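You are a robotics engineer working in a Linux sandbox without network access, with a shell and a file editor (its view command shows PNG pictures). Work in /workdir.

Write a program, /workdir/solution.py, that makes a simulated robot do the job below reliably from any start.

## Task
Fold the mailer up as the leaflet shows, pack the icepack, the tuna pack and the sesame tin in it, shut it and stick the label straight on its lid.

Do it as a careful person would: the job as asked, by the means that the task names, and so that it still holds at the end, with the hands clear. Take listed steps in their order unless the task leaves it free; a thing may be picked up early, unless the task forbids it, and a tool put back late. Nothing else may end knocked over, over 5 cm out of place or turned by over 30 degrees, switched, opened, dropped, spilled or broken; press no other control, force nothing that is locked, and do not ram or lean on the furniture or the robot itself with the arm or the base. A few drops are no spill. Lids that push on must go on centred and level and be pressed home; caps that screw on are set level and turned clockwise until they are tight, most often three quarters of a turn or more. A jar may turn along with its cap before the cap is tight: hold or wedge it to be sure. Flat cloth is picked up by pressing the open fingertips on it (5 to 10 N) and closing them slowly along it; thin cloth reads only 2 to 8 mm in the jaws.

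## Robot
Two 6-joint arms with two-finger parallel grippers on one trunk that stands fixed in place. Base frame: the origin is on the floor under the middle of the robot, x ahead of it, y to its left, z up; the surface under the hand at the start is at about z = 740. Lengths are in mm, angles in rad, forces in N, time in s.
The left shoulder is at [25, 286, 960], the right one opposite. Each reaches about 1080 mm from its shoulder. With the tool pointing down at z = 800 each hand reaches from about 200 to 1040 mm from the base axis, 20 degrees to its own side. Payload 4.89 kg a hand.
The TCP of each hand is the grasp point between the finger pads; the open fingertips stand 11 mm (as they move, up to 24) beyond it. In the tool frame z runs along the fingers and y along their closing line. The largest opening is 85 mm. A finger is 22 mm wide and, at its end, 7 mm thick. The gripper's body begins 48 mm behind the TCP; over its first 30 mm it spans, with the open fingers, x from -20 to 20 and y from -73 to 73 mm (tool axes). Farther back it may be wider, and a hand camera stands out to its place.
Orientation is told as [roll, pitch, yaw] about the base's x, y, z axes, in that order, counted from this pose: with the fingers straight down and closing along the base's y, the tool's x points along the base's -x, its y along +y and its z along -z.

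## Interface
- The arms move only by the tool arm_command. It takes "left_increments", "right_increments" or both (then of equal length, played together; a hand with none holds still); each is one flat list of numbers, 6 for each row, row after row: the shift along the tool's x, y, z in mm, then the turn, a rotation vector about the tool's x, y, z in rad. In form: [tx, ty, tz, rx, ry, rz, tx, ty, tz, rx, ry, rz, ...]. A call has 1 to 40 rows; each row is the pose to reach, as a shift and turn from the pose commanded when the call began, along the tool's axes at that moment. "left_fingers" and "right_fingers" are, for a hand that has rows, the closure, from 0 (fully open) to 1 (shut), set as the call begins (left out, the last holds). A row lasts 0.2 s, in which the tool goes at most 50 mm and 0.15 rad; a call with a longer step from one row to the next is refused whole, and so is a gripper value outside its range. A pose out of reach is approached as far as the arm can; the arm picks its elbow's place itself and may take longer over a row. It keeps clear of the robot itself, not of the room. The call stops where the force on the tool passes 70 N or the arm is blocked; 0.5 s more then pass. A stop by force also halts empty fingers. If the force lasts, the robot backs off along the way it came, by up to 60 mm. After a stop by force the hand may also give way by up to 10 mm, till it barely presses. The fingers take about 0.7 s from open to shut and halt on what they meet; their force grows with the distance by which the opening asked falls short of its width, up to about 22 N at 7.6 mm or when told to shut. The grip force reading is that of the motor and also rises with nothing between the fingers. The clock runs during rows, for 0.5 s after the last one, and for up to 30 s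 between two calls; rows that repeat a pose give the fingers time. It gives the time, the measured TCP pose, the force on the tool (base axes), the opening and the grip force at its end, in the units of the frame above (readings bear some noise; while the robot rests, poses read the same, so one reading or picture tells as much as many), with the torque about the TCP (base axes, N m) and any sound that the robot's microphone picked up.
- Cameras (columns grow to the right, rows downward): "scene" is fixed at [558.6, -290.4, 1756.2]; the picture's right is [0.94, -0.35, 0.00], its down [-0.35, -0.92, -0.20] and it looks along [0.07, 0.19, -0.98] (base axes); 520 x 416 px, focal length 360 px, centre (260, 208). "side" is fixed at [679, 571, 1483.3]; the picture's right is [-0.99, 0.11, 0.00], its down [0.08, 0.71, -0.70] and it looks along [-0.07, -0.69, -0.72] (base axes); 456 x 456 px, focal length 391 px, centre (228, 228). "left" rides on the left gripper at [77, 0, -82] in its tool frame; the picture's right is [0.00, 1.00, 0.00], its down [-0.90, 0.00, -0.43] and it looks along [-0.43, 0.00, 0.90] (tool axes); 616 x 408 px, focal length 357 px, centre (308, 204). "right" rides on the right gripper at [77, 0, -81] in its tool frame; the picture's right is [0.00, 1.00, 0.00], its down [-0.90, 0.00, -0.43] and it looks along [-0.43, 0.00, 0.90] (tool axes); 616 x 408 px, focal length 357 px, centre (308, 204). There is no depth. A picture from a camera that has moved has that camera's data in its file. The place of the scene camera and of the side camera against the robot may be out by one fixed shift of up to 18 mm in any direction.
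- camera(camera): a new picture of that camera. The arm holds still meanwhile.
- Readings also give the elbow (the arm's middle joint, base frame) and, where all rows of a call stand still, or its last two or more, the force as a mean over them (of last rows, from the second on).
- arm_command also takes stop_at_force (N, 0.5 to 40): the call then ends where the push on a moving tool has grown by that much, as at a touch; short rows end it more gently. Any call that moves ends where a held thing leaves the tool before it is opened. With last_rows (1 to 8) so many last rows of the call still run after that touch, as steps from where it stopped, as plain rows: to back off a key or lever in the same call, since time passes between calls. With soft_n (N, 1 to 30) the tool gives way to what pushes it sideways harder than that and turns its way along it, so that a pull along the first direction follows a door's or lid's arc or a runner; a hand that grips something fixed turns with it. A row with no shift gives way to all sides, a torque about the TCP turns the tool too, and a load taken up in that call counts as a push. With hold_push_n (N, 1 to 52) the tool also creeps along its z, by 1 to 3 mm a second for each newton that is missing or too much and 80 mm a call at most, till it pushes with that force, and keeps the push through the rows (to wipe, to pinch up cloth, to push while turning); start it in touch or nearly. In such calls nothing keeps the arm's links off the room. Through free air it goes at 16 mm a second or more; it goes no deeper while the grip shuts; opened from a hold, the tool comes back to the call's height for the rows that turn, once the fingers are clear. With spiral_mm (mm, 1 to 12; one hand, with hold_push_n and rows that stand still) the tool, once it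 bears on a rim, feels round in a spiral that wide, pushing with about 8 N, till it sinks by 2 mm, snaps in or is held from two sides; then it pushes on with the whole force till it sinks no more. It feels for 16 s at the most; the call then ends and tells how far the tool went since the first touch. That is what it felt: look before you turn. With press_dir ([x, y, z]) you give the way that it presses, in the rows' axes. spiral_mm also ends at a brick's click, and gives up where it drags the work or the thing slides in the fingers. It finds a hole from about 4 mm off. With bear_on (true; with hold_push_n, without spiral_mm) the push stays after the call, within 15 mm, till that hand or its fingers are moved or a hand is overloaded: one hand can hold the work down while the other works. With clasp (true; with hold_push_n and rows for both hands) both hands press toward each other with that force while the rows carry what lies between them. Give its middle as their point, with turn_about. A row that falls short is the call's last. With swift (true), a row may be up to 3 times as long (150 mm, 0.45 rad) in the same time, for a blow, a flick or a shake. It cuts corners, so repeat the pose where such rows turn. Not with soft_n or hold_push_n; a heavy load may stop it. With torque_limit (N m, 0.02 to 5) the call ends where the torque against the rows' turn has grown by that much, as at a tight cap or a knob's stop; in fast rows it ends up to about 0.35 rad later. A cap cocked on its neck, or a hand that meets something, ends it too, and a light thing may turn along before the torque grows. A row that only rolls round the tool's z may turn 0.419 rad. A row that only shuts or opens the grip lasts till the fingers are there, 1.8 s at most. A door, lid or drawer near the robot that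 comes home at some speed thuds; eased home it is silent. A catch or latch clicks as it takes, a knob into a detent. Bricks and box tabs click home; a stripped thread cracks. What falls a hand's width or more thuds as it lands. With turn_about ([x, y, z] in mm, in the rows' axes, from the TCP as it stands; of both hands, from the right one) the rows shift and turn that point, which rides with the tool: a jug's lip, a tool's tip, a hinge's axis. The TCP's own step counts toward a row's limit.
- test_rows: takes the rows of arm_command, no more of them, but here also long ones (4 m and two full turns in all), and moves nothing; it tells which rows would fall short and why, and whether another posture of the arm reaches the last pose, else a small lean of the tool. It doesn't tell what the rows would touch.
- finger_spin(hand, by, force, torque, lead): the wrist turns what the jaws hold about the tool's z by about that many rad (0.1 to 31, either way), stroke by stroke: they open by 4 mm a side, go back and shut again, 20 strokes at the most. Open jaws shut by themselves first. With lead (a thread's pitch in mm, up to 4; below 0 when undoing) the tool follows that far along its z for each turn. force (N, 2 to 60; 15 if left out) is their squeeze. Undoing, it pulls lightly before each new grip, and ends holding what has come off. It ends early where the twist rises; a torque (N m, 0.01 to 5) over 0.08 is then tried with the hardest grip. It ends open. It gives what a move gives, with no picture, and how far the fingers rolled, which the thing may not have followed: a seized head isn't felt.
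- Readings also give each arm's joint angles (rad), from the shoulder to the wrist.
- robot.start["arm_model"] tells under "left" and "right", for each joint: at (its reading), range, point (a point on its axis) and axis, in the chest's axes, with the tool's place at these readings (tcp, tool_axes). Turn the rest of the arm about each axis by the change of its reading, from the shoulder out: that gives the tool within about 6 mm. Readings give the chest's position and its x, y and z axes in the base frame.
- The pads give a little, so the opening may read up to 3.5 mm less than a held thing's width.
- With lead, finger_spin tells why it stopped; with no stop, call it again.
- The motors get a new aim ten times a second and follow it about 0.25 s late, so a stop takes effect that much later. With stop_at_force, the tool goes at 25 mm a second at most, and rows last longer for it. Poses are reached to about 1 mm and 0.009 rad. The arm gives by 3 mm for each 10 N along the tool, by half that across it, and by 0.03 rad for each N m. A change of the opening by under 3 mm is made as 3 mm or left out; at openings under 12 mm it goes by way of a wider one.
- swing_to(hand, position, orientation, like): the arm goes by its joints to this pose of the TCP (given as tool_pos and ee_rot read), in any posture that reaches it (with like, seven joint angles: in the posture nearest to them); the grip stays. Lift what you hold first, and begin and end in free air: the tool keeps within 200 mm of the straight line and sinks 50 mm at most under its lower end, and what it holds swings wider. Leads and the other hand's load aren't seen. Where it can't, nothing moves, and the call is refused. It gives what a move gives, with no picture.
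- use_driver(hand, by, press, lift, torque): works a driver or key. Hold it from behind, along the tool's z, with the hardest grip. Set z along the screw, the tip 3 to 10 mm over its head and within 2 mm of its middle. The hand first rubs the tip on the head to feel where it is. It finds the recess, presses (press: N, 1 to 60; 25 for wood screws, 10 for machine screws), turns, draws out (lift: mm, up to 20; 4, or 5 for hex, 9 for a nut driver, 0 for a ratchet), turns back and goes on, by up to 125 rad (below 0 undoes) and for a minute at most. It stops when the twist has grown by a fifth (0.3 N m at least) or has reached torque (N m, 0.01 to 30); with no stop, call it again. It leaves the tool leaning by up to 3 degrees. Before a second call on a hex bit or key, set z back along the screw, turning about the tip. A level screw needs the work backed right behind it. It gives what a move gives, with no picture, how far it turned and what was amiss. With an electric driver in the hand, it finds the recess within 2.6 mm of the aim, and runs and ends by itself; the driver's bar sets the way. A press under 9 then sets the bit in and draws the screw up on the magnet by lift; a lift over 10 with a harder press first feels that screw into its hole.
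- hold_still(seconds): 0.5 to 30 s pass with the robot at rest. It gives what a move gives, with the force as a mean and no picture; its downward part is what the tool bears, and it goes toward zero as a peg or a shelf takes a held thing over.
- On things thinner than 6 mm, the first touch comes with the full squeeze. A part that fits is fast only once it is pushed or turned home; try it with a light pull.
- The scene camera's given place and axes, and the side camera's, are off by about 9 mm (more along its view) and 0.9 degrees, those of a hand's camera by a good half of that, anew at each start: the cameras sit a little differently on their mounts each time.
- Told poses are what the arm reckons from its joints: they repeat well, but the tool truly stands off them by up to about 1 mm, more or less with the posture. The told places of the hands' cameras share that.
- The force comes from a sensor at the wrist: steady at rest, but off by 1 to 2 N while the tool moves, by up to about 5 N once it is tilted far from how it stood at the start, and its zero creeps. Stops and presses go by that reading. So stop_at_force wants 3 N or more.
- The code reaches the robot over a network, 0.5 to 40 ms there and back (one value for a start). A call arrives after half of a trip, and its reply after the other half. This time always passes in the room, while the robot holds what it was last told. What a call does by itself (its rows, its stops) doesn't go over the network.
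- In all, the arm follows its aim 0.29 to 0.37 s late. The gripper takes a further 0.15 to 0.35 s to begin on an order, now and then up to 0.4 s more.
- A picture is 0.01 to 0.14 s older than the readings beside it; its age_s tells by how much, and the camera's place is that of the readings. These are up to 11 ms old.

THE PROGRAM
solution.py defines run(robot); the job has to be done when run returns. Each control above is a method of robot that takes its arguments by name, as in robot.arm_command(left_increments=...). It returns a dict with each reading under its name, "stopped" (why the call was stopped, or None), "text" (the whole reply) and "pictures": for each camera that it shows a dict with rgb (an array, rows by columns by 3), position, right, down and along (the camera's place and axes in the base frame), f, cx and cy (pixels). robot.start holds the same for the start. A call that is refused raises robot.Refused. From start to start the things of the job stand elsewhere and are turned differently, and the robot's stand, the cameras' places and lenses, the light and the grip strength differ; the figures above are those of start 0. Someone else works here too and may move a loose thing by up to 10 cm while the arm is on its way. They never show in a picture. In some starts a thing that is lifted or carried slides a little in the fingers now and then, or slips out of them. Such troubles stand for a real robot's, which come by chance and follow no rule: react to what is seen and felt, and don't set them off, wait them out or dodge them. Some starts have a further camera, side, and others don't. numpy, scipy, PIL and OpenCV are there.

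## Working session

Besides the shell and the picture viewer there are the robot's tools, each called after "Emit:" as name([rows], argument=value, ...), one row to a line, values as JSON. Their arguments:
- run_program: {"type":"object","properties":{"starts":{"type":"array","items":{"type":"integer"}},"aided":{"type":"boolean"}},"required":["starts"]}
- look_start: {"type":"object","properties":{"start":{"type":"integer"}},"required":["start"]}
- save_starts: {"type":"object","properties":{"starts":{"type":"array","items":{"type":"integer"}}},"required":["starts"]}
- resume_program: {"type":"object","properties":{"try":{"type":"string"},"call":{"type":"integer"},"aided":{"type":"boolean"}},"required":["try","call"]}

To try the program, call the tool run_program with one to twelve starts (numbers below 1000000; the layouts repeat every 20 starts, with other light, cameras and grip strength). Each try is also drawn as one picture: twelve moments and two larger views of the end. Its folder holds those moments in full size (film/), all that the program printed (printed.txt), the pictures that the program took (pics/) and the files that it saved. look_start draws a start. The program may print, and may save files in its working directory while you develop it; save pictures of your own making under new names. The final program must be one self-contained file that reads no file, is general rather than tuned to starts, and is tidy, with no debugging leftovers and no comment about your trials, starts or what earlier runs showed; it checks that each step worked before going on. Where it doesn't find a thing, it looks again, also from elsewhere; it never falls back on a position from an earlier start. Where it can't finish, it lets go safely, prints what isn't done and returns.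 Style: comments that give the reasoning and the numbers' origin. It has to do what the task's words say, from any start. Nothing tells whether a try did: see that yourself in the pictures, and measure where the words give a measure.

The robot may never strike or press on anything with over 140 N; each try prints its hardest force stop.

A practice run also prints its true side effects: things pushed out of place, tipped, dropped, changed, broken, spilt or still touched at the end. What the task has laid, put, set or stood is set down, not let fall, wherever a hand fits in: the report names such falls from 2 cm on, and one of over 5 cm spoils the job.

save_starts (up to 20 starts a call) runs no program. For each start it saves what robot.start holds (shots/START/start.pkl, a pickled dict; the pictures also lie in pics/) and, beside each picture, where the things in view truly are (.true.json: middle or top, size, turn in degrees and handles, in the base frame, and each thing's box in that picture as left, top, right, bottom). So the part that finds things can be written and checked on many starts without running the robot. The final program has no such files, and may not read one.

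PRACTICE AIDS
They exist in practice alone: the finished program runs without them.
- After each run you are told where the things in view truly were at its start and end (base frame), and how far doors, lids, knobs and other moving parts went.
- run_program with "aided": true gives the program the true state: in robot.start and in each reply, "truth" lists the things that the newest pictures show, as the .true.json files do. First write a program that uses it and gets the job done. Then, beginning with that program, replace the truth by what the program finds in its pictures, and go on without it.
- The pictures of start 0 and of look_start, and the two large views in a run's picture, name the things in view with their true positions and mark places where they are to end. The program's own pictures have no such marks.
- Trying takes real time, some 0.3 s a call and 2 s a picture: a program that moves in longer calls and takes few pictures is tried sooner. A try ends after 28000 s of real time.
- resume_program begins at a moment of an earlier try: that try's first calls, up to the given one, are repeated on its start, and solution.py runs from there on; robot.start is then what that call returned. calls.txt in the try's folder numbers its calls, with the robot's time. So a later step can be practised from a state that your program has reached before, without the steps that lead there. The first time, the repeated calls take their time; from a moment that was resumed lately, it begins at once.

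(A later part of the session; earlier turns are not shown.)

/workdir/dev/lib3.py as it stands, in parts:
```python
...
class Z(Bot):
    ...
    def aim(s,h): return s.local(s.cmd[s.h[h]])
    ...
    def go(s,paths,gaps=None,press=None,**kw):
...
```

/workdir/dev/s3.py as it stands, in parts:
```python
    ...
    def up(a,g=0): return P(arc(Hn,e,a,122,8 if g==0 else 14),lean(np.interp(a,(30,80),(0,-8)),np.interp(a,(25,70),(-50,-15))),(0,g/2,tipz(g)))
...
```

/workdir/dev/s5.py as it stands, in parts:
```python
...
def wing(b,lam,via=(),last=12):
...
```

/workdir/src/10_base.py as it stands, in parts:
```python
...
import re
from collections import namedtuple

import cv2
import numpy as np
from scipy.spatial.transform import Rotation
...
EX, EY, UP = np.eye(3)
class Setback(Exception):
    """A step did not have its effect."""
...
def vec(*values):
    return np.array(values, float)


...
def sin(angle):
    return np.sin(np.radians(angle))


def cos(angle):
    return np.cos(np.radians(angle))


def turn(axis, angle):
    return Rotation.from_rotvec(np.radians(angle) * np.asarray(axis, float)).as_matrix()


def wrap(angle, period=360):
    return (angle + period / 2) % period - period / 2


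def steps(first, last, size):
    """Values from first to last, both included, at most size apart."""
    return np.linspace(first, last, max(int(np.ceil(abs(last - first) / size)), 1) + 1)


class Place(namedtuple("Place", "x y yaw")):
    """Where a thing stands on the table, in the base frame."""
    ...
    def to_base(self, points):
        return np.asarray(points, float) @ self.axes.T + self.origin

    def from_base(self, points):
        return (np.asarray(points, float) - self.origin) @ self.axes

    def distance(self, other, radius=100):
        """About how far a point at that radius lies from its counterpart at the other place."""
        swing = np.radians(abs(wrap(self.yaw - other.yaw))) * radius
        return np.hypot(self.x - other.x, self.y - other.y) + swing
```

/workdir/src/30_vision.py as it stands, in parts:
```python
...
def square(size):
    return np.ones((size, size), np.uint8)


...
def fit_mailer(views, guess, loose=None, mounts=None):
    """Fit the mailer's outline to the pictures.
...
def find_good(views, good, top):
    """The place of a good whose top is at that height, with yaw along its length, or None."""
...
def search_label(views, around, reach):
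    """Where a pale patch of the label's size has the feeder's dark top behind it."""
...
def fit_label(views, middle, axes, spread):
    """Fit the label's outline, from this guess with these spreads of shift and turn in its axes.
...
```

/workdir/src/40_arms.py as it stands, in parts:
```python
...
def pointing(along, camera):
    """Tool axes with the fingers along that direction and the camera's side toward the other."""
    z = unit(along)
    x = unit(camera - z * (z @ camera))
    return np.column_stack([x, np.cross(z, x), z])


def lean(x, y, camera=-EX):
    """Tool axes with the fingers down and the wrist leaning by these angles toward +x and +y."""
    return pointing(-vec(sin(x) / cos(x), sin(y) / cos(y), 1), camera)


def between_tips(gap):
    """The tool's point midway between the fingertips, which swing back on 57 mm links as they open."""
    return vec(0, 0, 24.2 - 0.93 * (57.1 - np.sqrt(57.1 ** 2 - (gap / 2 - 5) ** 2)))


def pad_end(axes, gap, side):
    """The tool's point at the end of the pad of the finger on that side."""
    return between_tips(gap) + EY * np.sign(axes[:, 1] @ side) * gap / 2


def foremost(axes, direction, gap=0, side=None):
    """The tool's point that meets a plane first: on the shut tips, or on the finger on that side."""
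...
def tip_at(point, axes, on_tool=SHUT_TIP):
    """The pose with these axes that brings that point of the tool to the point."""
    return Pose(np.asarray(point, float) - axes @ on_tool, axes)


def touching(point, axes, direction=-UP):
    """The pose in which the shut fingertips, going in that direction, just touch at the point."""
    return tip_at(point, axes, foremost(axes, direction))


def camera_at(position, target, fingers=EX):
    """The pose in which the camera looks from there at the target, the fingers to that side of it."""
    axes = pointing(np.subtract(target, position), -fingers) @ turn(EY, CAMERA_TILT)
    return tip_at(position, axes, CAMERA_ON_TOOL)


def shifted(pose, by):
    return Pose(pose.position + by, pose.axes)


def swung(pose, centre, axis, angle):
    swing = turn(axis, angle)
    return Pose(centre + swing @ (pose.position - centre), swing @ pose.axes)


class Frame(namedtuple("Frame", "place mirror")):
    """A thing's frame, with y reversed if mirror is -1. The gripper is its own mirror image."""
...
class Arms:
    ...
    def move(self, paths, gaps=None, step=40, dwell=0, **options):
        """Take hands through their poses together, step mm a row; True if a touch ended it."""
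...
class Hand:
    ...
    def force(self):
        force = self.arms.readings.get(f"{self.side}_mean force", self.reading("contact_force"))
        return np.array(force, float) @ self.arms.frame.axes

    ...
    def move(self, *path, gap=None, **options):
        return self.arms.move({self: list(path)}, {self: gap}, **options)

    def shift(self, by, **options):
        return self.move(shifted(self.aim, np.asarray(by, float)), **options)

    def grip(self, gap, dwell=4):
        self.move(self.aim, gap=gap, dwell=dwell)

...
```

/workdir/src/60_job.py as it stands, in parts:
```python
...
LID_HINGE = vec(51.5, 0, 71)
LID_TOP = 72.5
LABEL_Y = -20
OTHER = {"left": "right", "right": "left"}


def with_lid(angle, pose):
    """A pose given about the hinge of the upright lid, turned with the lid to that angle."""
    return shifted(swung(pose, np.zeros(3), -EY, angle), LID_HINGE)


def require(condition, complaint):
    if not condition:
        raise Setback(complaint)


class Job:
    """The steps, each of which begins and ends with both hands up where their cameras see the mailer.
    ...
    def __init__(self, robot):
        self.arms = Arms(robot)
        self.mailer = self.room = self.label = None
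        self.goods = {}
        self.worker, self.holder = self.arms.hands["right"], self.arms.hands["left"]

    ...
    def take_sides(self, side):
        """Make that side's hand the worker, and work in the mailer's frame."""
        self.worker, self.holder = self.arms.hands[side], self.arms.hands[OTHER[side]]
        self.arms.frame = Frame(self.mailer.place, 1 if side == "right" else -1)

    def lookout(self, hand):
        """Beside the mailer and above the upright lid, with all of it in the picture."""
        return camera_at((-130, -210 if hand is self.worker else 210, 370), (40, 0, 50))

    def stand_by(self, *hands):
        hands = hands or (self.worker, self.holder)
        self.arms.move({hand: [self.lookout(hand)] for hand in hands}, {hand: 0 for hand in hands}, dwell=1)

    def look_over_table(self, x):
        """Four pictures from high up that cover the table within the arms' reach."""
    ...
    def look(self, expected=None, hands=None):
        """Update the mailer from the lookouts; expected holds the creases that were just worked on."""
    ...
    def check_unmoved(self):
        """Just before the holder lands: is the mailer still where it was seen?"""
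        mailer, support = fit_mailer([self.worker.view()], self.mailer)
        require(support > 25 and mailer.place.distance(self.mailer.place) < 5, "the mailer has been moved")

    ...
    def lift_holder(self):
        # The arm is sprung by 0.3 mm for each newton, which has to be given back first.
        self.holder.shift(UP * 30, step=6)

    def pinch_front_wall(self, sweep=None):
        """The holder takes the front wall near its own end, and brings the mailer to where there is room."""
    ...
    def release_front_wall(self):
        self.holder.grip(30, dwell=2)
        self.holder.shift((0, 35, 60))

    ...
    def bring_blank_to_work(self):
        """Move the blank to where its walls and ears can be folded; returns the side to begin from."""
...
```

View /workdir/runs/042_start43/film.png

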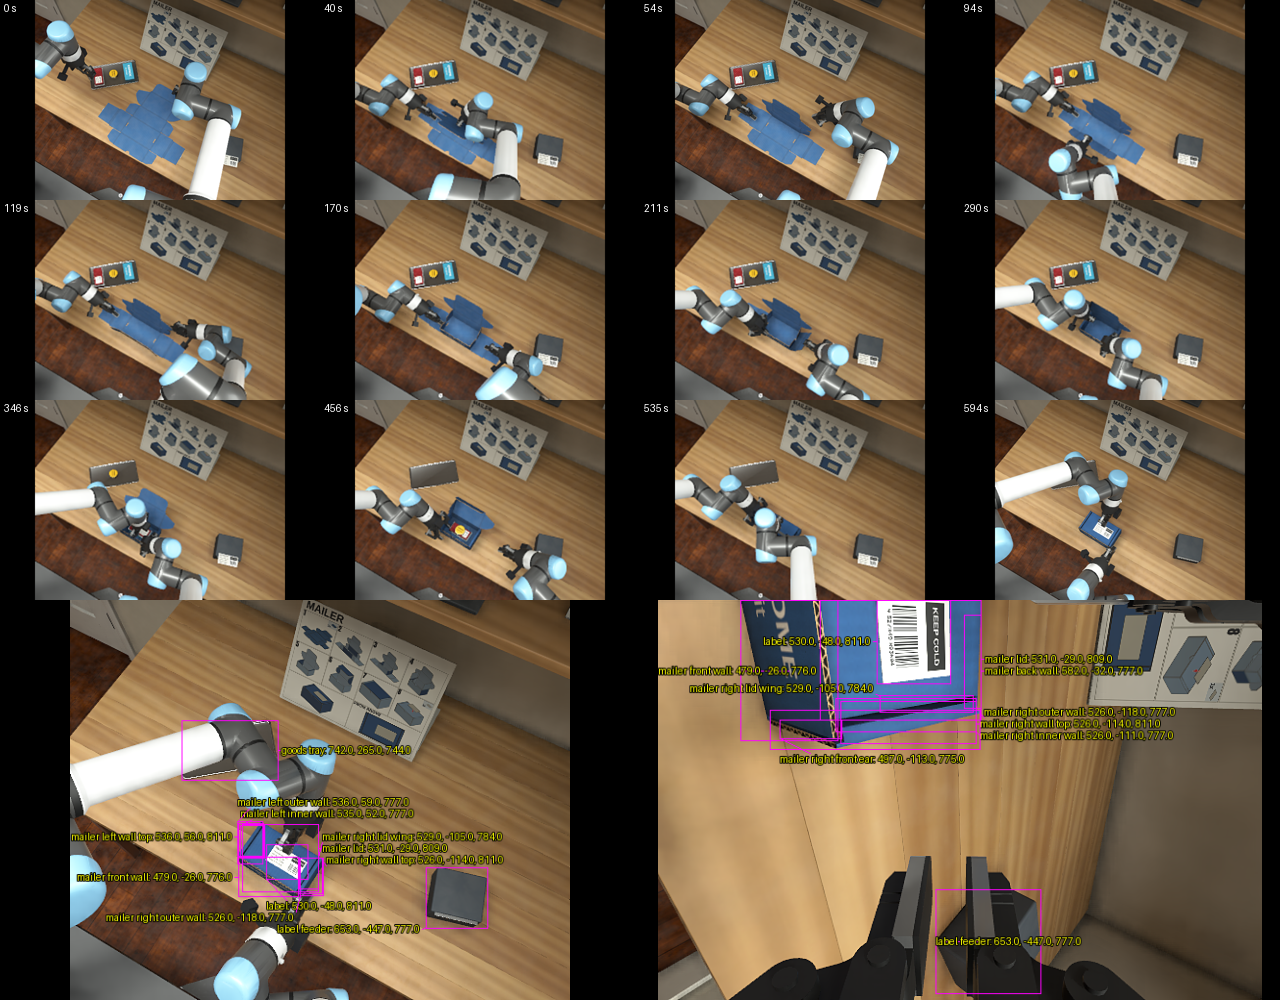

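```bash
cd /workdir; sed -n '/== bend/,$p' runs/042_start43/log.txt | cut -c1-190; cat runs/042_start43/printed.txt | head -30
```

```text
== bend 290.9
[bent] t=299 |W [130.5 -11.3 97.3] F[-1.6 -0.4 2.2] g0.0 |M[1. 0. 2.] -93 t1 LID=-69
[lid] t=303 |W [34.7 -71.4 170.6] F[0.3 0.5 0.6] g0.0 |M[-0. -1. 2.] -93 t0 LID=-34
== pack 304.7
[grip] t=312 |W [280. -269.7 12.6] F[-0.4 0.1 1.2] g52.1 |M[-0. -1. 2.] -93 t0 
weight [-0.04130257  0.17231975 -1.13      ]
[over] t=319 |W [-0. -37.7 55.1] F[-0.5 0.2 -0.7] g52.1 |M[-0. -1. 2.] -93 t0 
[43] t=321 |W [-0.1 -37.9 43. ] F[-0.4 0.2 -0.7] g52.1 |H [-51.3 46.5 51.1] F[-0.5 0.5 -0.7] g2.7 |M[-0. -1. 2.] -93 t0 
[39] t=322 |W [-0.1 -37.9 38.9] F[-0.3 0.3 -0.5] g52.1 |H [-51.3 46.5 51.1] F[-0.5 0.5 -0.7] g2.7 |M[-0. -1. 2.] -93 t0 
[36] t=324 |W [0.2 -37.8 36.9] F[-0.7 -0.1 2.4] g52.1 |H [-51.4 46.5 50.9] F[-0.4 0.9 -1.3] g2.7 |M[-0. -1. 2.] -93 t0 
[33] t=325 |W [0.2 -37.9 35.3] F[-1.2 -1.4 6.5] g52.1 |H [-51.3 46.7 50.8] F[0.1 1.6 -1.2] g2.7 |M[-0. 0. 2.] -93 t0 
[let] t=328 |W [-0.2 -38.4 36.4] F[-0.4 0.5 0.2] g56.1 |M[-0. -1. 2.] -93 t0 
[530.0, -26.0, 751.0] -93.0 0
[grip] t=339 |W [139.7 -365.4 13. ] F[-1. 0.4 0.7] g48.1 |M[-0. -1. 2.] -93 t0 
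weight [ 0.01980492 -0.20126541 -1.72      ]
[over] t=346 |W [-0.1 -0.1 54.8] F[-0. 0.4 -0.6] g48.1 |M[-0. -1. 2.] -93 t0 LID=-34
[39] t=348 |W [-0.1 -0.1 39.2] F[-0.2 0. -0.2] g48.1 |H [-51.3 46. 50.4] F[-0.1 0.3 -1.1] g2.7 |M[-0. -1. 2.] -93 t0 
[35] t=350 |W [-0.2 -0. 34.8] F[-0.4 0.2 -0.4] g48.1 |H [-51.3 46. 50.4] F[-0.1 0.3 -1.1] g2.7 |M[-0. -1. 2.] -93 t0 
[32] t=351 |W [0.1 0.1 31.8] F[-0.6 0.3 -0.5] g48.1 |H [-51.3 46. 50.4] F[-0.1 0.3 -1.2] g2.7 |M[-0. -1. 2.] -93 t0 
[29] t=352 |W [0. -0. 29.5] F[-0.9 0.2 0.3] g48.1 |H [-51.3 46.1 50.5] F[-0. 0.3 -1. ] g2.7 |M[-0. -1. 2.] -93 t0 
[let] t=356 |W [-0.2 -0.3 30.4] F[-1.2 0.1 0.8] g52.1 |M[-0. 0. 2.] -93 t0 
[529.0, -29.0, 767.0] -93.0 0
[grip] t=367 |W [195.8 -305.6 12.8] F[-0.5 0.1 0.6] g49.6 |M[-0. -1. 2.] -93 t0 
weight [ 0.06059968  0.20718996 -0.75      ]
[over] t=374 |W [-0.5 -0.3 54.9] F[0.2 0.5 -0.3] g49.6 |M[-0. -1. 2.] -93 t0 LID=-34
[47] t=376 |W [-0.5 0.1 47.2] F[-0.1 0.5 0.2] g49.6 |H [-51.3 46.2 50.6] F[-0. 0.2 -0.2] g2.7 |M[-0. -1. 2.] -93 t0 LID=-34
[45] t=377 |W [-0.6 -0.1 45.1] F[-0.3 0.6 0.2] g49.6 |H [-51.4 46.2 50.6] F[0. 0.2 -0.2] g2.7 |M[-0. -1. 2.] -93 t0 
[43] t=378 |W [-0.4 -0.3 44. ] F[-0.5 0.2 1.9] g49.6 |H [-51.2 46.3 50.6] F[-0.1 0.4 -0.2] g2.7 |M[-0. 0. 2.] -93 t0 
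[let] t=381 |W [-0.5 -0.4 44. ] F[-0.2 0.4 0.4] g54.0 |M[-0. -1. 2.] -93 t0 
[529.0, -30.0, 783.0] -93.0 0
pose [530. -29.] -3.0
== tuck 385.6
[tuck pinched] t=393 |W [126.4 -42.3 183. ] F[1.2 1.1 2.7] g2.7 |M[0. 0. 2.] -93 t0 LID=-33
[peak] t=398 |W [101. -42.5 144.1] F[3.2 1. 7. ] g2.7 |M[0. 0. 2.] -93 t0 LID=-53 TUCK=120
[tuck] t=404 |W [61.7 -92.1 226.7] F[1.6 1.1 2. ] g30.0 |M[0. 0. 2.] -93 t0 TUCK=62
== wing-1 404.2
[wing pinched] t=412 |W [80. -111.8 114.8] F[1.8 1. 3.3] g2.7 |M[0. 0. 2.] -93 t0 
[peak] t=420 |W [57.1 -62.4 132.9] F[-2.6 2.6 3.6] g2.7 |M[-0. -1. 2.] -92 t0 LID=-32 TUCK=62 Lwing=119
[half] t=426 |W [30.2 -118.8 184.5] F[0.8 0.3 0.7] g30.0 |M[0. 0. 2.] -93 t0 Lwing=61
[90] t=432 |W [68.9 -80.5 127.2] F[2. 0.3 2.8] g54.8 |M[0. 0. 2.] -93 t0 LID=-31 Lwing=87
[145] t=434 |W [77.4 -43.2 123.3] F[1.6 0. 3.3] g43.3 |M[0. 1. 2.] -93 t0 LID=-33 TUCK=62 Lwing=140
[157] t=435 |W [79.8 -39.2 122.2] F[1.3 -0.8 3.5] g31.3 |M[0. 1. 2.] -93 t0 LID=-35 TUCK=62 Lwing=150
[164] t=436 |W [79.8 -37.3 122.2] F[1.6 -0.8 3.7] g20.4 |M[0. 1. 2.] -93 t0 LID=-35 TUCK=62 Lwing=157
[squeezed] t=438 |W [77.3 -34.9 119.1] F[3.1 0.1 4.3] g10.7 |M[0. 1. 2.] -93 t0 LID=-32 TUCK=62 Lwing=171
[wing] t=442 |W [70.3 -154.8 126.8] F[2.2 2. 3.6] g54.8 |M[0. 0. 2.] -93 t0 Lwing=92
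== wing1 450.7
[pinched] t=459 |H [-50.8 45.1 48. ] F[0.4 -0.4 1.8] g2.7 |M[0. 0. 1.] -93 t0 LID=-34 Lwing=92
[wing pinched] t=466 |W [79.8 -111.9 114.7] F[-0.1 -0.7 -0.5] g3.1 |M[0. -1. 2.] -93 t0 
[peak] t=473 |W [56.5 -62.5 131.3] F[-1.5 2.3 3. ] g2.7 |M[0. -2. 2.] -94 t0 LID=-33 TUCK=62 Rwing=119
[half] t=479 |W [29.7 -118.6 183.6] F[-0.3 -0.5 -0.6] g30.0 |M[0. 0. 2.] -93 t0 Lwing=92 Rwing=61
[90] t=484 |W [68.9 -80.5 127.3] F[-0.4 -1.2 -0.5] g54.8 |M[0. 0. 2.] -93 t0 LID=-32 Rwing=88
[145] t=487 |W [76.8 -43.6 122.1] F[-0.9 -1.8 -0.6] g43.3 |M[1. 0. 2.] -93 t0 LID=-33 TUCK=62 Rwing=140
[157] t=488 |W [79.1 -39.2 121.7] F[-0.9 -0.7 0.5] g31.3 |M[1. 0. 2.] -93 t0 LID=-36 TUCK=62 Rwing=148
[164] t=490 |W [78.8 -37.3 121.7] F[-0.8 -1.3 -1. ] g20.4 |M[1. 0. 2.] -93 t0 LID=-35 TUCK=62 Rwing=157
[squeezed] t=492 |W [77.2 -34.8 118.2] F[0.5 -1.5 -0.1] g10.7 |M[0. 0. 2.] -93 t0 LID=-32 TUCK=62 Rwing=171
[wing] t=496 |W [70.2 -154.8 126.8] F[-0.9 0.3 -1.2] g54.8 |M[0. -1. 2.] -93 t0 Lwing=92 Rwing=93
== shut 498.5
[held] t=504 |H [-4.4 88.9 70.2] F[-3.2 -1.7 29.6] g67.6 |M[0. 0. 2.] -93 t0 Lwing=92 Rwing=93
[70] t=512 |W [-11. -29.8 102.5] F[1.7 -0.1 2. ] g0.0 |M[0. 0. 1.] -93 t0 LID=68 TUCK=62 Lwing=92 Rwing=93
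[rest] t=515 |W [56.2 -30. 155.9] F[-0.5 -0.5 -0.2] g0.0 |M[0. 0. 2.] -93 t0 LID=34 TUCK=62 Lwing=92 Rwing=93
[43] t=520 |W [-48.5 -0.5 128.8] F[1.1 0.1 0.1] g85.3 |M[1. 0. 2.] -93 t0 LID=42 TUCK=62 Lwing=92 Rwing=93
[85] t=525 |W [-24.9 -0.6 116.6] F[-0.3 -0.8 1.7] g56.5 |M[1. 0. 2.] -93 t0 LID=45 TUCK=79 Lwing=92 Rwing=93
[103] t=527 |W [-17.6 -0.4 112.7] F[-0.8 -0.2 1.6] g49.6 |M[1. 0. 1.] -93 t0 LID=45 TUCK=98 Lwing=92 Rwing=93
[118] t=528 |W [-11.8 -0.6 111.9] F[-2. 1.6 1.8] g42.0 |M[1. 0. 1.] -93 t0 LID=45 TUCK=112 Lwing=92 Rwing=93
[55] t=530 |W [-18.8 -0.7 98. ] F[-1.8 1.2 1.3] g42.0 |M[1. 0. 1.] -93 t0 LID=56 TUCK=112 Lwing=92 Rwing=93
[61] t=532 |W [-23.1 -0.7 90.4] F[-2.3 -1.8 1.1] g42.0 |M[1. 0. 2.] -93 t0 LID=63 TUCK=108 Lwing=92 Rwing=93
[in] t=537 |W [-52.1 -0.4 92.8] F[0.7 -0.5 0.3] g84.8 |M[1. 0. 2.] -93 t0 LID=63 TUCK=107 Lwing=92 Rwing=93
[90] t=539 |W [-62.1 -0.5 62.2] F[-1. -0.1 2.3] g85.3 |M[1. 0. 1.] -93 t0 LID=89 TUCK=91 Lwing=92 Rwing=93
[press] t=540 |W [-62.2 -0.5 60.7] F[0.3 0.1 2.5] g85.3 |M[1. 0. 1.] -93 t0 LID=90 TUCK=90 Lwing=92 Rwing=93
[press] t=542 |W [-62.1 -0.5 58.9] F[-0.8 -1.2 2.7] g85.3 |M[1. 0. 1.] -93 t0 LID=92 TUCK=88 Lwing=92 Rwing=93
[press] t=543 |W [-61.6 -0.4 58.3] F[0.2 -0.5 5.4] g85.7 |M[1. 0. 1.] -93 t0 LID=92 TUCK=88 Lwing=92 Rwing=93
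[free] t=546 |W [-61.9 -0.2 116.1] F[-0.1 0.3 -0.3] g84.8 |M[1. 0. 2.] -93 t0 LID=92 TUCK=88 Lwing=92
(let go, going on)
pose [531. -29.] -3.0
[end] t=550 |W [-62.4 -0.1 115.7] F[-0.2 0.4 -0.6] g84.8 |M[0. 0. 1.] -93 t0 LID=92 TUCK=88 Lwing=92 Rwing=93
== label 554.7
   label [ 0.  0. 78.] -75.0 0 [815.0, 822.0] [90.0, 46.0, 0.0]
[pinch] t=565 |W [-14.4 0.3 81.9] F[-0. -1.3 -0.7] g0.4 |M[51. 436. 1.] -93 t0 LID=92 TUCK=88 Lwing=92
   label [-0.7  1.2 81. ] -75.0 4 [815.0, 826.0] [90.0, 46.0, 0.0]
   label [-18.4   0.8 154. ] -75.0 42 [878.0, 910.0] [90.0, 46.0, 0.0]
bite 6.961457875186682
   label [  6.  -19.7  90. ] -92.0 43 [814.0, 846.0] [90.0, 46.0, 0.0]
[laid] t=575 |W [-14.5 -20. 77.1] F[-0.4 -0.7 -0.1] g0.4 |M[0. 0. 1.] -93 t0 LID=91 TUCK=88 Rwing=93
   label [ -0. -19.  76.] -92.0 2 [810.0, 821.0] [90.0, 46.0, 0.0]
[held] t=581 |H [6.6 -19.9 73. ] F[-1.4 0.3 5.7] g0.0 |M[0. 0. 1.] -93 t0 LID=92 TUCK=88 Lwing=92 Rwing=93
   label [ -0. -19.  75.] -92.0 2 [810.0, 821.0] [90.0, 46.0, 0.0]
[open] t=583 |W [-10.3 -19.8 83.3] F[0.3 -0.1 -1. ] g12.0 |H [6.6 -19.9 72.8] F[-1.8 0.5 7.5] g0.0 |M[0. 0. 1.] -93 t0 LID=92 TUCK=88 Lwing=92 Rwing=93
   label [ -0. -19.  76.] -92.0 3 [810.0, 823.0] [90.0, 46.0, 0.0]
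[draw] t=584 |W [-15.9 -20.2 84.5] F[-0.7 -0.6 -0.2] g12.0 |H [6.6 -19.9 72.8] F[-2. 0.7 7.7] g0.0 |M[0. 0. 1.] -93 t0 LID=92 TUCK=88 Lwing=92 Rwing=93
   label [ -0. -19.  74.] -92.0 3 [810.0, 819.0] [90.0, 46.0, 0.0]
[draw] t=586 |W [-20.5 -20. 85.3] F[0.4 -0.6 -0.8] g12.0 |H [6.6 -19.9 72.8] F[-1.8 0.7 7.8] g0.0 |M[0. 0. 1.] -93 t0 LID=92 TUCK=88 Lwing=92 Rwing=93
   label [ -0. -19.  71.] -92.0 3 [810.0, 813.0] [90.0, 46.0, 0.0]
[draw] t=588 |W [-25.9 -20.2 87. ] F[0.9 -0.5 -1.2] g12.0 |H [6.6 -19.9 72.8] F[-2. 0.3 7.6] g0.0 |M[0. 0. 1.] -93 t0 LID=92 TUCK=88 Lwing=92 Rwing=93
   label [ -0. -19.  71.] -92.0 3 [810.0, 813.0] [90.0, 46.0, 0.0]
[draw] t=589 |W [-30.4 -19.8 87.7] F[0.5 -0.8 -0.8] g12.0 |H [6.6 -19.9 72.8] F[-1.8 0.5 7.6] g0.0 |M[0. 0. 1.] -93 t0 LID=92 TUCK=88 Lwing=92 Rwing=93
   label [ -0. -19.  71.] -92.0 3 [810.0, 813.0] [90.0, 46.0, 0.0]
   label [ -0. -19.  71.] -92.0 3 [810.0, 813.0] [90.0, 46.0, 0.0]
```

```bash
cd /workdir; cat > src/70_job2.py <<'EOF_SRC'

    # ------------------------------------------------------------ packing

    def pick_up(self, good, off_centre, slant):
        """Take the good across its width, by the top 7 mm of its sides."""
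        worker = self.worker
        for _ in range(3):
            known = self.goods[good]
            self.arms.frame = Frame(known._replace(yaw=0), -1)
            worker.move(camera_at((0, -10, 270), (0, 0, 20), EY), gap=good.width + 16, dwell=1)
            self.goods[good] = place = find_good([worker.view()], good, TRAY_FLOOR + GOOD_HEIGHT)
            require(place, f"the {good.name} isn't where it was")
            if place.distance(known, 0) < 30:
                break
        # Of the two ways round, the one that keeps the wrist's last joint well within its range.
        yaw = 0 if good.length == good.width else wrap(place.yaw + 45, 180) + 45
        self.arms.frame = Frame(place._replace(yaw=yaw), -1)
        axes, tips = lean(0, -slant, -EY), between_tips(good.width)

        def grasp(z):
            return tip_at((0, -off_centre, z), axes, tips)

        worker.move(grasp(125), grasp(32), dwell=1)
        # The fingertips feel for what the good lies on: the tray, or the table.
        worker.move(grasp(-1), step=3, stop_at_force=3)
        ground = worker.point(foremost(axes, -UP, worker.gap, EX))[2]
        require(ground < 11, f"a finger landed on top of the {good.name}")
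        worker.move(grasp(np.clip(ground + 10, 9, 13)), step=4, dwell=1)
        worker.grip(good.width - 8)
        self.carrying = True
        worker.move(grasp(30), grasp(125), step=25)

    def check_grip(self, good):
        self.carrying = abs(self.worker.gap - good.width) < 5
        require(self.carrying, f"the {good.name} isn't in the fingers")

    def pack(self, good):
        """Stack the good in the middle of the mailer; side by side the three leave no room for fingers."""
        worker, layer = self.worker, GOODS.index(good)
        if not self.goods[good]:
            self.goods[good] = find_good(self.look_over_table(520), good, TRAY_FLOOR + GOOD_HEIGHT)
            self.look()
            require(self.goods[good], f"the {good.name} was not found")
        # The knuckles meet the walls with the fingertips still 35 mm up. So the lowest good is held
        # near one end, with the other end hanging down to the floor.
        off_centre, slant = (38, 17) if layer == 0 else (0, 0)
        self.pinch_front_wall()
        self.pick_up(good, off_centre, slant)
        self.take_sides(worker.side)

        def over(x, y, z):
            return tip_at((x, y, z), lean(0, 0, -EY), between_tips(good.width))

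        # In from the side, ahead of the lid's wing.
        for path in ([worker.aim], [over(-20, min(worker.aim.position[1], -150), 125), over(-5, -off_centre, 125)],
                     [over(0, -off_centre, 110), over(0, -off_centre, 56)]):
            worker.move(*path, step=25, dwell=1)
            self.check_grip(good)
        worker.move(over(0, -off_centre, (33, 28, 42)[layer]), step=2, stop_at_force=3)
        worker.shift(UP * (1 if layer else 3), dwell=1)
        worker.grip(good.width + 4, dwell=3)
        self.carrying = False
        worker.move(over(0, -off_centre, 90), over(-10, -off_centre, 170), step=20)
        self.release_front_wall()

    def is_packed(self, good):
        self.worker.move(camera_at((-10, -20, 330), (0, 0, 20), EY), dwell=1)
        place = find_good([self.worker.view()], good, CARD + GOOD_HEIGHT * (GOODS.index(good) + 1))
        self.stand_by()
        return bool(place) and all(abs(self.mailer.place.from_base(place.origin)[:2]) < (30, 55))

    # ------------------------------------------------------------ shutting

    @property
    def lid_angle(self):
        """Counted from upright, toward shut."""
        return self.mailer.folds["back"] + self.mailer.folds["lid"] - 90

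    def fold_tuck_flap(self):
        """Pinch the flap from its side and turn it to 122 degrees; it then stays at about 60."""
        worker, lid, start = self.worker, self.lid_angle, self.mailer.folds.get("tuck", 0)

        def pinch(a, back=0):
            axes = lean(0, -45, -EY)
            pose = tip_at(vec(0, -42, 135) - axes[:, 2] * back, axes, between_tips(3))
            # Taking the lid back with the last of the turn leaves the gripper room over the walls.
            return with_lid(lid - np.interp(a, (66, 122), (0, 22)), swung(pose, UP * 100, -EY, a))

        self.pinch_front_wall()
        worker.move(pinch(start, 110), pinch(start, 70), gap=45)
        worker.move(pinch(start), step=20, dwell=1)
        worker.grip(0)
        require(1.5 < worker.gap < 5, "the tuck flap isn't in the fingers")
        worker.move(*map(pinch, steps(start, 122, 7)), dwell=2)
        worker.move(*map(pinch, steps(115, 66, 7)), dwell=1)
        worker.grip(30, dwell=2)
        worker.move(pinch(66, 70))
        self.release_front_wall()

    def fold_wing(self):
        """Turn the wing as far as a pinch can, then squeeze it against the lid; it then stays square."""
        worker, lid, hinge = self.worker, self.lid_angle, vec(0, -79, 0)
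        start, axes = self.mailer.folds.get(f"{worker.side} wing", 0), lean(0, -70, -UP)

        def pinch(a, back=0):
            steep = lean(0, -62, -UP)
            pose = tip_at(hinge + (0, -32, 52) - steep[:, 2] * back, steep, between_tips(3))
            return with_lid(lid, swung(pose, hinge, -UP, a))

        def push(a, gap=55, away=0):
            # The front finger pushes, and the other one comes to lie behind the lid.
            along, inward = vec(-sin(a), -cos(a), 0), vec(-cos(a), sin(a), 0)
            contact = foremost(axes, inward, gap, -EX)
            point = hinge + along * 47 - inward * CARD / 2 - EY * away + UP * (58 + contact[0] * axes[2, 0])
            return with_lid(lid, tip_at(point, axes, contact))

        self.pinch_front_wall()
        worker.move(tip_at((40, -215, 210), lean(15, -42, vec(-1, -0.7, 0))), gap=45)
        if start < 45:
            worker.move(pinch(start, 60))
            worker.move(pinch(start), step=20, dwell=1)
            worker.grip(0)
            require(1.5 < worker.gap < 5, "the wing isn't in the fingers")
            worker.move(*map(pinch, steps(start, 120, 7.5)), dwell=2)
            worker.move(*map(pinch, steps(113, 64, 7)), dwell=1)
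            worker.grip(30, dwell=2)
            worker.move(pinch(64, 65))
        worker.move(pinch(30, 75), push(50, away=50), gap=55)
        worker.move(*map(push, range(50, 131, 10)), step=12)
        for a, gap in ((145, 43), (157, 31), (164, 20)):
            worker.move(push(a, gap), gap=gap, step=5, dwell=1)
        squeeze = tip_at(hinge + (-4.5, 48, 62), axes, between_tips(12) - EX * 9)
        worker.move(with_lid(lid, squeeze), gap=12, step=3, dwell=3)
        worker.move(push(150, 35), gap=35, step=5, dwell=1)
        worker.move(*map(push, (130, 115, 100, 85)), push(85, away=70), gap=55, step=15)
        worker.move(tip_at((20, -230, 170), lean(0, -45)))
        self.release_front_wall()

    def hold_side_wall(self):
        """The holder presses on the outer half of its side wall's top, which the lid leaves free."""
        axes, tips = lean(0, 25, EY), between_tips(64) - EX * 4.5
        poses = [tip_at((-5, y, z), axes, tips) for y, z in ((110, 124), (90, 82), (90, 73.5))]
        self.holder.move(poses[0], gap=64)
        self.check_unmoved()
        self.holder.move(poses[1], dwell=1)
        self.holder.move(poses[2], step=4)
        self.holder.push(38, -UP, dwell=8, bear_on=True)

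    def shut_lid(self):
        """Bring the lid down, with its flap bent in far enough to pass behind the front wall."""
        worker, start = self.worker, min(self.lid_angle, 60)

        def on_lid(a, radius):
            return LID_HINGE + turn(-EY, a) @ (CARD / 2, 0, radius)

        def from_behind(a, away=CARD / 2):
            axes, face = turn(EY, max(14 - a, 0)) @ lean(0, np.interp(a, (-35, 60), (-58, -30))), turn(-EY, a)
            return touching(LID_HINGE + face @ (away, -35, 76), axes, -face[:, 0])

        def rear_finger(a, slant, gap=FULL_GAP, radius=82):
            axes, point = lean(slant, 0, -EY), on_lid(a, radius)
            rearward = axes[:, 1] * np.sign(axes[0, 1])
            # While the lid is steeper than the finger, it is the lid's end that touches the pad.
            point += rearward * max((on_lid(a, 101.5) - point) @ rearward, 0)
            return tip_at(point, axes, pad_end(axes, gap, EX))

        def astride(a, tuck, down_lid, down_flap):
            # One fingertip on the lid and one on the flap, that far from the crease between them.
            rear = on_lid(a, 100 - down_lid)
            front = LID_HINGE + turn(-EY, a) @ (UP * 100 + turn(-EY, tuck) @ (CARD / 2, 0, down_flap))
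            gap, slope = np.linalg.norm(rear - front), np.degrees(np.arctan2(*(rear - front)[::-2]))
            return tip_at((rear + front) / 2, lean(-slope, 0, -EY), between_tips(gap)), gap

        self.hold_side_wall()
        behind = from_behind(start, 14)
        worker.move(tip_at((60, -220, 190), lean(25, -60)), shifted(behind, vec(15, -80, 40)), behind, gap=0)
        # Pushed to 70 degrees the lid stays at about 35, where the fingers can come down astride it.
        worker.move(*map(from_behind, steps(start, 70, 7)), step=15, dwell=1)
        worker.move(*map(from_behind, steps(63, 25, 8)), from_behind(25, 30), step=15, dwell=1)
        worker.move(shifted(rear_finger(30, 10), UP * 45), gap=FULL_GAP)
        worker.move(*(rear_finger(a, 12) for a in (30, 37, 43)), step=15, dwell=1)
        for slant, gap, radius in ((12, 72, 78), (10, 62, 74)):
            worker.move(rear_finger(43, slant, gap, radius), gap=gap, step=4, dwell=1)
        for bend in ((85, 28, 44), (103, 32, 42), (118, 35, 40)):
            pose, gap = astride(43, *bend)
            worker.move(pose, gap=gap, step=5, dwell=1)
        worker.move(*(astride(a, 118, 35, 40)[0] for a in (47, 51, 55)), astride(61, 112, 35, 38)[0], step=5, dwell=1)
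        # The flap's end is now behind the front wall, and the front finger lets it go.
        for a, slant, gap, radius in ((62, -5, 60, 66), (63, 3, FULL_GAP, 68)):
            worker.move(rear_finger(a, slant, gap, radius), gap=gap, step=5, dwell=1)
        worker.move(*(rear_finger(a, 3, radius=70) for a in range(66, 91, 4)), step=6, dwell=1)
        for _ in range(3):
            if worker.force[2] < 12:
                worker.shift(-UP * 2, dwell=2)
        worker.shift(UP * 60, step=8)
        self.lift_holder()

    # ------------------------------------------------------------ labelling

    def look_at_label(self):
        """Aim the frame at the label on its feeder, as seen from right above it."""
        worker = self.worker
        for attempt in range(4):
            known = self.label
            self.arms.frame = Frame(known._replace(yaw=0), 1)
            worker.move(camera_at((0, 10, 300), (0, 0, FEEDER_HEIGHT), -EY), gap=0, dwell=1)
            views = [worker.view()]
            rough = search_label(views, known._replace(yaw=0), 130)
            middle, axes, support = fit_label(views, rough.to_base(UP * (FEEDER_HEIGHT + 2)), rough.axes,
                                              (10, 10, 1, 1, 3, 8))
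            self.label = Place(*middle[:2], np.degrees(np.arctan2(-axes[0, 1], axes[1, 1])))
            if support < 0.5:
                self.label = search_label(self.look_over_table(480 + 40 * attempt), Place(700, 0, 0), 620)
            elif self.label.distance(known, 0) < 30:
                self.arms.frame = Frame(self.label, 1)
                return
        raise Setback("the label was not found")

    def peel_label(self):
        """Pinch the edge that juts out of the feeder, and lift the label off."""
        worker, gap = self.worker, 16
        edge = vec(LABEL_BITE - 23, 0, FEEDER_HEIGHT)

        def lower_finger(x, z, opening=gap):
            return tip_at(edge + (x, 0, z), LABEL_GRIP, pad_end(LABEL_GRIP, opening, -UP))

        self.look_at_label()
        worker.move(shifted(lower_finger(-25, -6), vec(-20, 0, 70)), lower_finger(-25, -6), gap=gap, dwell=2)
        worker.move(lower_finger(0, -6), lower_finger(-1, 2), step=5, dwell=1)
        worker.move(lower_finger(1, 7, 0), gap=0, step=3, dwell=4)
        worker.move(lower_finger(0, 18, 0), lower_finger(-15, 45, 0), lower_finger(-15, 90, 0), step=8)

    def stick_label(self):
        """Lay the label down from its far edge on, and hold it there while the fingers draw out."""
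        worker, holder, free = self.worker, self.holder, 46 - LABEL_BITE
        self.peel_label()
        self.take_sides(worker.side)
        # The label droops 2 degrees more than the fingers dip.
        touch = vec(23 - free * cos(LABEL_DIP + 2), LABEL_Y, LID_TOP - 1 + free * sin(LABEL_DIP + 2))
        laid = vec(LABEL_BITE - 21.5, LABEL_Y, LID_TOP + 6)
        worker.move(tip_at(touch + (0, -150, 70), LABEL_GRIP), dwell=1)
        self.look(hands=[holder])
        self.arms.move({worker: [tip_at(touch + UP * 40, LABEL_GRIP)],
                        holder: [camera_at((90, 20, 330), (0, LABEL_Y, 125), -EY)]}, dwell=2)
        view = holder.view()
        self.mailer, _ = fit_mailer([view], self.mailer)
        self.take_sides(worker.side)
        slip = self.label_slip(view)

        def held(point, on_tool=SHUT_TIP):
            position, axes = tip_at(point, LABEL_GRIP, on_tool)
            return Pose(position - axes @ slip.axes.T @ slip.position, axes @ slip.axes.T)

        worker.move(held(touch + UP * 40), held(touch + UP * 6), dwell=2)
        worker.move(held(touch), held((touch + laid) / 2 - EX * 2), held(laid), step=3, dwell=2)
        holder.move(*(touching((x, LABEL_Y, LID_TOP + z), lean(25, 0, EY)) for x, z in ((30, 68), (13, 11), (13, 1))),
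                    step=20)
        holder.push(7, -UP, dwell=8, bear_on=True)
        worker.move(held(laid + UP * 2, pad_end(LABEL_GRIP, 12, -UP)), gap=12, step=3, dwell=3)
        worker.shift((-20, 0, 4), step=2, dwell=1)
        worker.move(shifted(worker.aim, vec(-30, -100, 60)), self.lookout(worker))
        self.lift_holder()
        self.press_label()

    def label_slip(self, view):
        """How the label is shifted and turned from its planned place in the fingers, in tool axes."""
        position, tool = self.worker.measured
        middle, axes = SHUT_TIP + UP * (23 - LABEL_BITE), np.column_stack([UP, EX, EY])
        seen, seen_axes, support = fit_label([view], position + tool @ middle, tool @ axes, (4, 4, 1, 1, 3, 5))
        require(support > 0.4, "the label isn't in the fingers")
        long_side = seen_axes[:, 1] @ tool
        spin = turn(EY, np.degrees(np.arctan2(-long_side[2], long_side[0])))
        return Pose((seen - position) @ tool * (1, 0, 1) - spin @ middle, spin)

    def press_label(self):
        """Dab the label down all over; wiping would drag the mailer along. 4 mm of give make about 6 N."""
        spots = [(x, LABEL_Y + y * (-1) ** i) for i, x in enumerate((17, 6, -6, -17)) for y in (-34, -11, 11, 34)]
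        self.holder.move(*(touching((x, y, LID_TOP + z), lean(0, 0, EY)) for x, y in spots for z in (7, -4, -4, -4, 7, 7)))
        self.holder.shift(UP * 60)

    def is_labelled(self):
        self.worker.move(camera_at((-30, LABEL_Y, 300), (0, LABEL_Y, LID_TOP)), dwell=1)
        place = self.mailer.place
        goal = place.to_base((0, LABEL_Y, LID_TOP))
        middle, axes, support = fit_label([self.worker.view()], goal, place.axes, (10, 10, 1, 1, 1, 8))
        self.stand_by()
        return support > 0.5 and np.linalg.norm(middle - goal) < 12 and abs(axes[:, 1] @ place.axes[:, 0]) < sin(5)

    # ------------------------------------------------------------ the order of work

    def back_off(self):
        """Set down what is carried, let go, and draw both hands up and away."""
        for hand in (self.worker, self.holder):
            hand.commanded = hand.measured
            with suppress(Setback):
                if self.carrying and hand is self.worker:
                    hand.shift(UP * (9 - hand.point()[2]), step=3, stop_at_force=3)
                if hand.point()[2] < 250:
                    hand.grip(hand.gap + 12, dwell=3)
                    hand.shift(UP * 25 - hand.aim.axes[:, 2] * 50, step=15)
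                    hand.shift(UP * max(250 - hand.point()[2], 0))
        self.carrying = False

    def achieve(self, side, action, folds, slack=0, check=None, attempts=3):
        """Do a step, with that side's hand as the worker, until the cameras show its effect."""
        trouble = "it didn't stay"
        for _ in range(attempts):
            self.take_sides(side)
            try:
                action()
            except Setback as setback:
                trouble = setback
                self.back_off()
            self.take_sides(side)
            self.look(folds)
            bent = all(abs(self.mailer.folds[name] - angle) < slack for name, angle in folds.items() if abs(angle) > 20)
            if bent and (not check or check()):
                return
        raise Setback(trouble)

    def fold_up(self):
        first = self.bring_blank_to_work()
        for wall, action in (("back", self.fold_back_wall), ("front", self.fold_front_wall)):
            # Overbending a wall splays its ears, which meet the flat side panels.
            self.achieve(first, action, {wall: 85, f"left {wall} ear": -13, f"right {wall} ear": -13}, 9)
        for side in (first, OTHER[first]):
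            self.achieve(side, self.fold_ears, {f"{side} front ear": 85, f"{side} back ear": 85}, 18)
        for side in ("right", "left"):
            self.achieve(side, self.fold_side_wall, {f"{side} {part}": 90 for part in ("outer", "top", "inner")}, 15)

    def pack_all(self):
        self.achieve("left", self.bend_lid_back, {"lid": -34}, 12)
        for good in GOODS:
            self.achieve("left", partial(self.pack, good), {}, check=partial(self.is_packed, good), attempts=6)

    def shut(self):
        self.achieve("left", self.fold_tuck_flap, {"tuck": 62}, 15)
        for side in ("left", "right"):
            self.achieve(side, self.fold_wing, {f"{side} wing": 92}, 12)
        self.achieve("right", self.shut_lid, {"lid": 91, "tuck": 88}, 8)

    def label_lid(self):
        self.achieve("right", self.stick_label, {}, check=self.is_labelled)


def run(robot):
    job = Job(robot)
    stages = {"finding the things": job.survey, "measuring the blank": job.calibrate, "folding": job.fold_up,
              "packing": job.pack_all, "shutting": job.shut, "labelling": job.label_lid}
    for index, stage in enumerate(stages.values()):
        try:
            stage()
        except (Setback, robot.Refused) as trouble:
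            job.back_off()
            print(f"Stopped: {trouble}. Not done: {', '.join(list(stages)[index:])}.")
            return
    print("The mailer is folded, packed, shut and labelled.")
EOF_SRC
python3 - <<'EOF_PY'
import re
p='/workdir/src/10_base.py'; s=open(p).read()
s=s.replace("from collections import namedtuple\n","from collections import namedtuple\nfrom contextlib import suppress\nfrom functools import partial\n")
open(p,'w').write(s)
p='/workdir/src/60_job.py'; s=open(p).read()
s=s.replace("LABEL_Y = -20\n","LABEL_Y = -20\nLABEL_DIP, LABEL_BITE = 40, 7\nLABEL_GRIP = pointing((cos(LABEL_DIP), 0, -sin(LABEL_DIP)), EY)\n")
s=s.replace("        self.goods = {}\n","        self.goods, self.carrying = {}, False\n")
open(p,'w').write(s)
EOF_PY
cat src/*.py > tmp/sol.py; python3 -m py_compile tmp/sol.py && echo ok; ls shots/3/pics; python3 -c "
import json;d=json.load(open('/workdir/shots/3/pics/000_scene.true.json'))
for t in d['things']:
    if t['name'] in('mailer','mailer back wall','label','icepack','goods tray','label feeder') or 'leaf' in t['name'] or 'card' in t['name']: print(t)
print([t['name'] for t in d['things']])"; grep -n "BW=" runs/042_start43/log.txt | tail -3 | cut -c1-260
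```

```text
ok
000_left.json
000_left.png
000_left.true.json
000_right.json
000_right.png
000_right.true.json
000_scene.json
000_scene.png
000_scene.true.json
000_side.json
000_side.png
000_side.true.json
{'name': 'mailer', 'centre': [530.0, -29.0, 741.0], 'size': [176.0, 103.0, 3.0], 'yaw': -93.0, 'tilt': 0, 'foot_top_z': [740.0, 743.0], 'box': [197, 232, 285, 303]}
{'name': 'icepack', 'centre': [795.0, 201.0, 752.0], 'size': [105.0, 52.0, 16.0], 'yaw': -140.0, 'tilt': 0, 'foot_top_z': [744.0, 760.0], 'box': [173, 115, 206, 158]}
{'name': 'label', 'centre': [595.0, -463.0, 815.0], 'size': [90.0, 46.0, 0.0], 'yaw': -75.0, 'tilt': 0, 'foot_top_z': [815.0, 816.0], 'box': [425, 297, 469, 310]}
{'name': 'goods tray', 'centre': [742.0, 265.0, 744.0], 'size': [140.0, 260.0, 8.0], 'yaw': -140.0, 'tilt': 0, 'foot_top_z': [740.0, 748.0], 'box': [100, 109, 216, 190]}
{'name': 'label feeder', 'centre': [653.0, -447.0, 777.0], 'size': [120.0, 118.0, 75.0], 'yaw': -75.0, 'tilt': 0, 'foot_top_z': [740.0, 815.0]}
{'name': 'mailer back wall', 'centre': [616.0, -34.0, 741.0], 'moves': 'turns', 'axis': [-0.05, -1.0, 0.0], 'pivot': [581.0, -32.0, 741.0], 'now': -0.0, 'shut_open': [90.0, 0.0], 'box': [216, 206, 295, 260]}
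['mailer', 'icepack', 'mailer inside', 'tuna pack', 'sesame tin', 'label', 'mailer right back ear', 'mailer right inner wall', 'mailer right wall top', 'mailer right lid wing', 'mailer right outer wall', 'goods tray', 'label feeder', 'mailer back wall', 'mailer right front ear', 'mailer lid']
65:[pinched] t=254 |H [-52.3 45.2 47.9] F[-0.3 0.1 -0.2] g2.7 |M[-1. 0. 2.] -93 t0 FW=90 BW=88 LID=2 Lfe=87 Rfe=90 Rbe=89 Rout=90 Rtop=92 Rin=87
66:[rolled] t=259 |H [-52. 51.8 53.3] F[-0.7 0.2 -0.3] g2.7 |M[-1. 1. 14.] -93 t8 FW=90 BW=88 LID=2 Rfe=90 Rbe=89 Rout=90 Rtop=92 Rin=87
68:[opened] t=266 |W [-7.5 -189.8 78.9] F[0.2 0. 1.1] g85.3 |M[-1. 0. 2.] -93 t0 FW=90 BW=88 Lout=61 Ltop=5 Lin=4 Rfe=90 Rbe=89 Rout=90 Rtop=92 Rin=87
```

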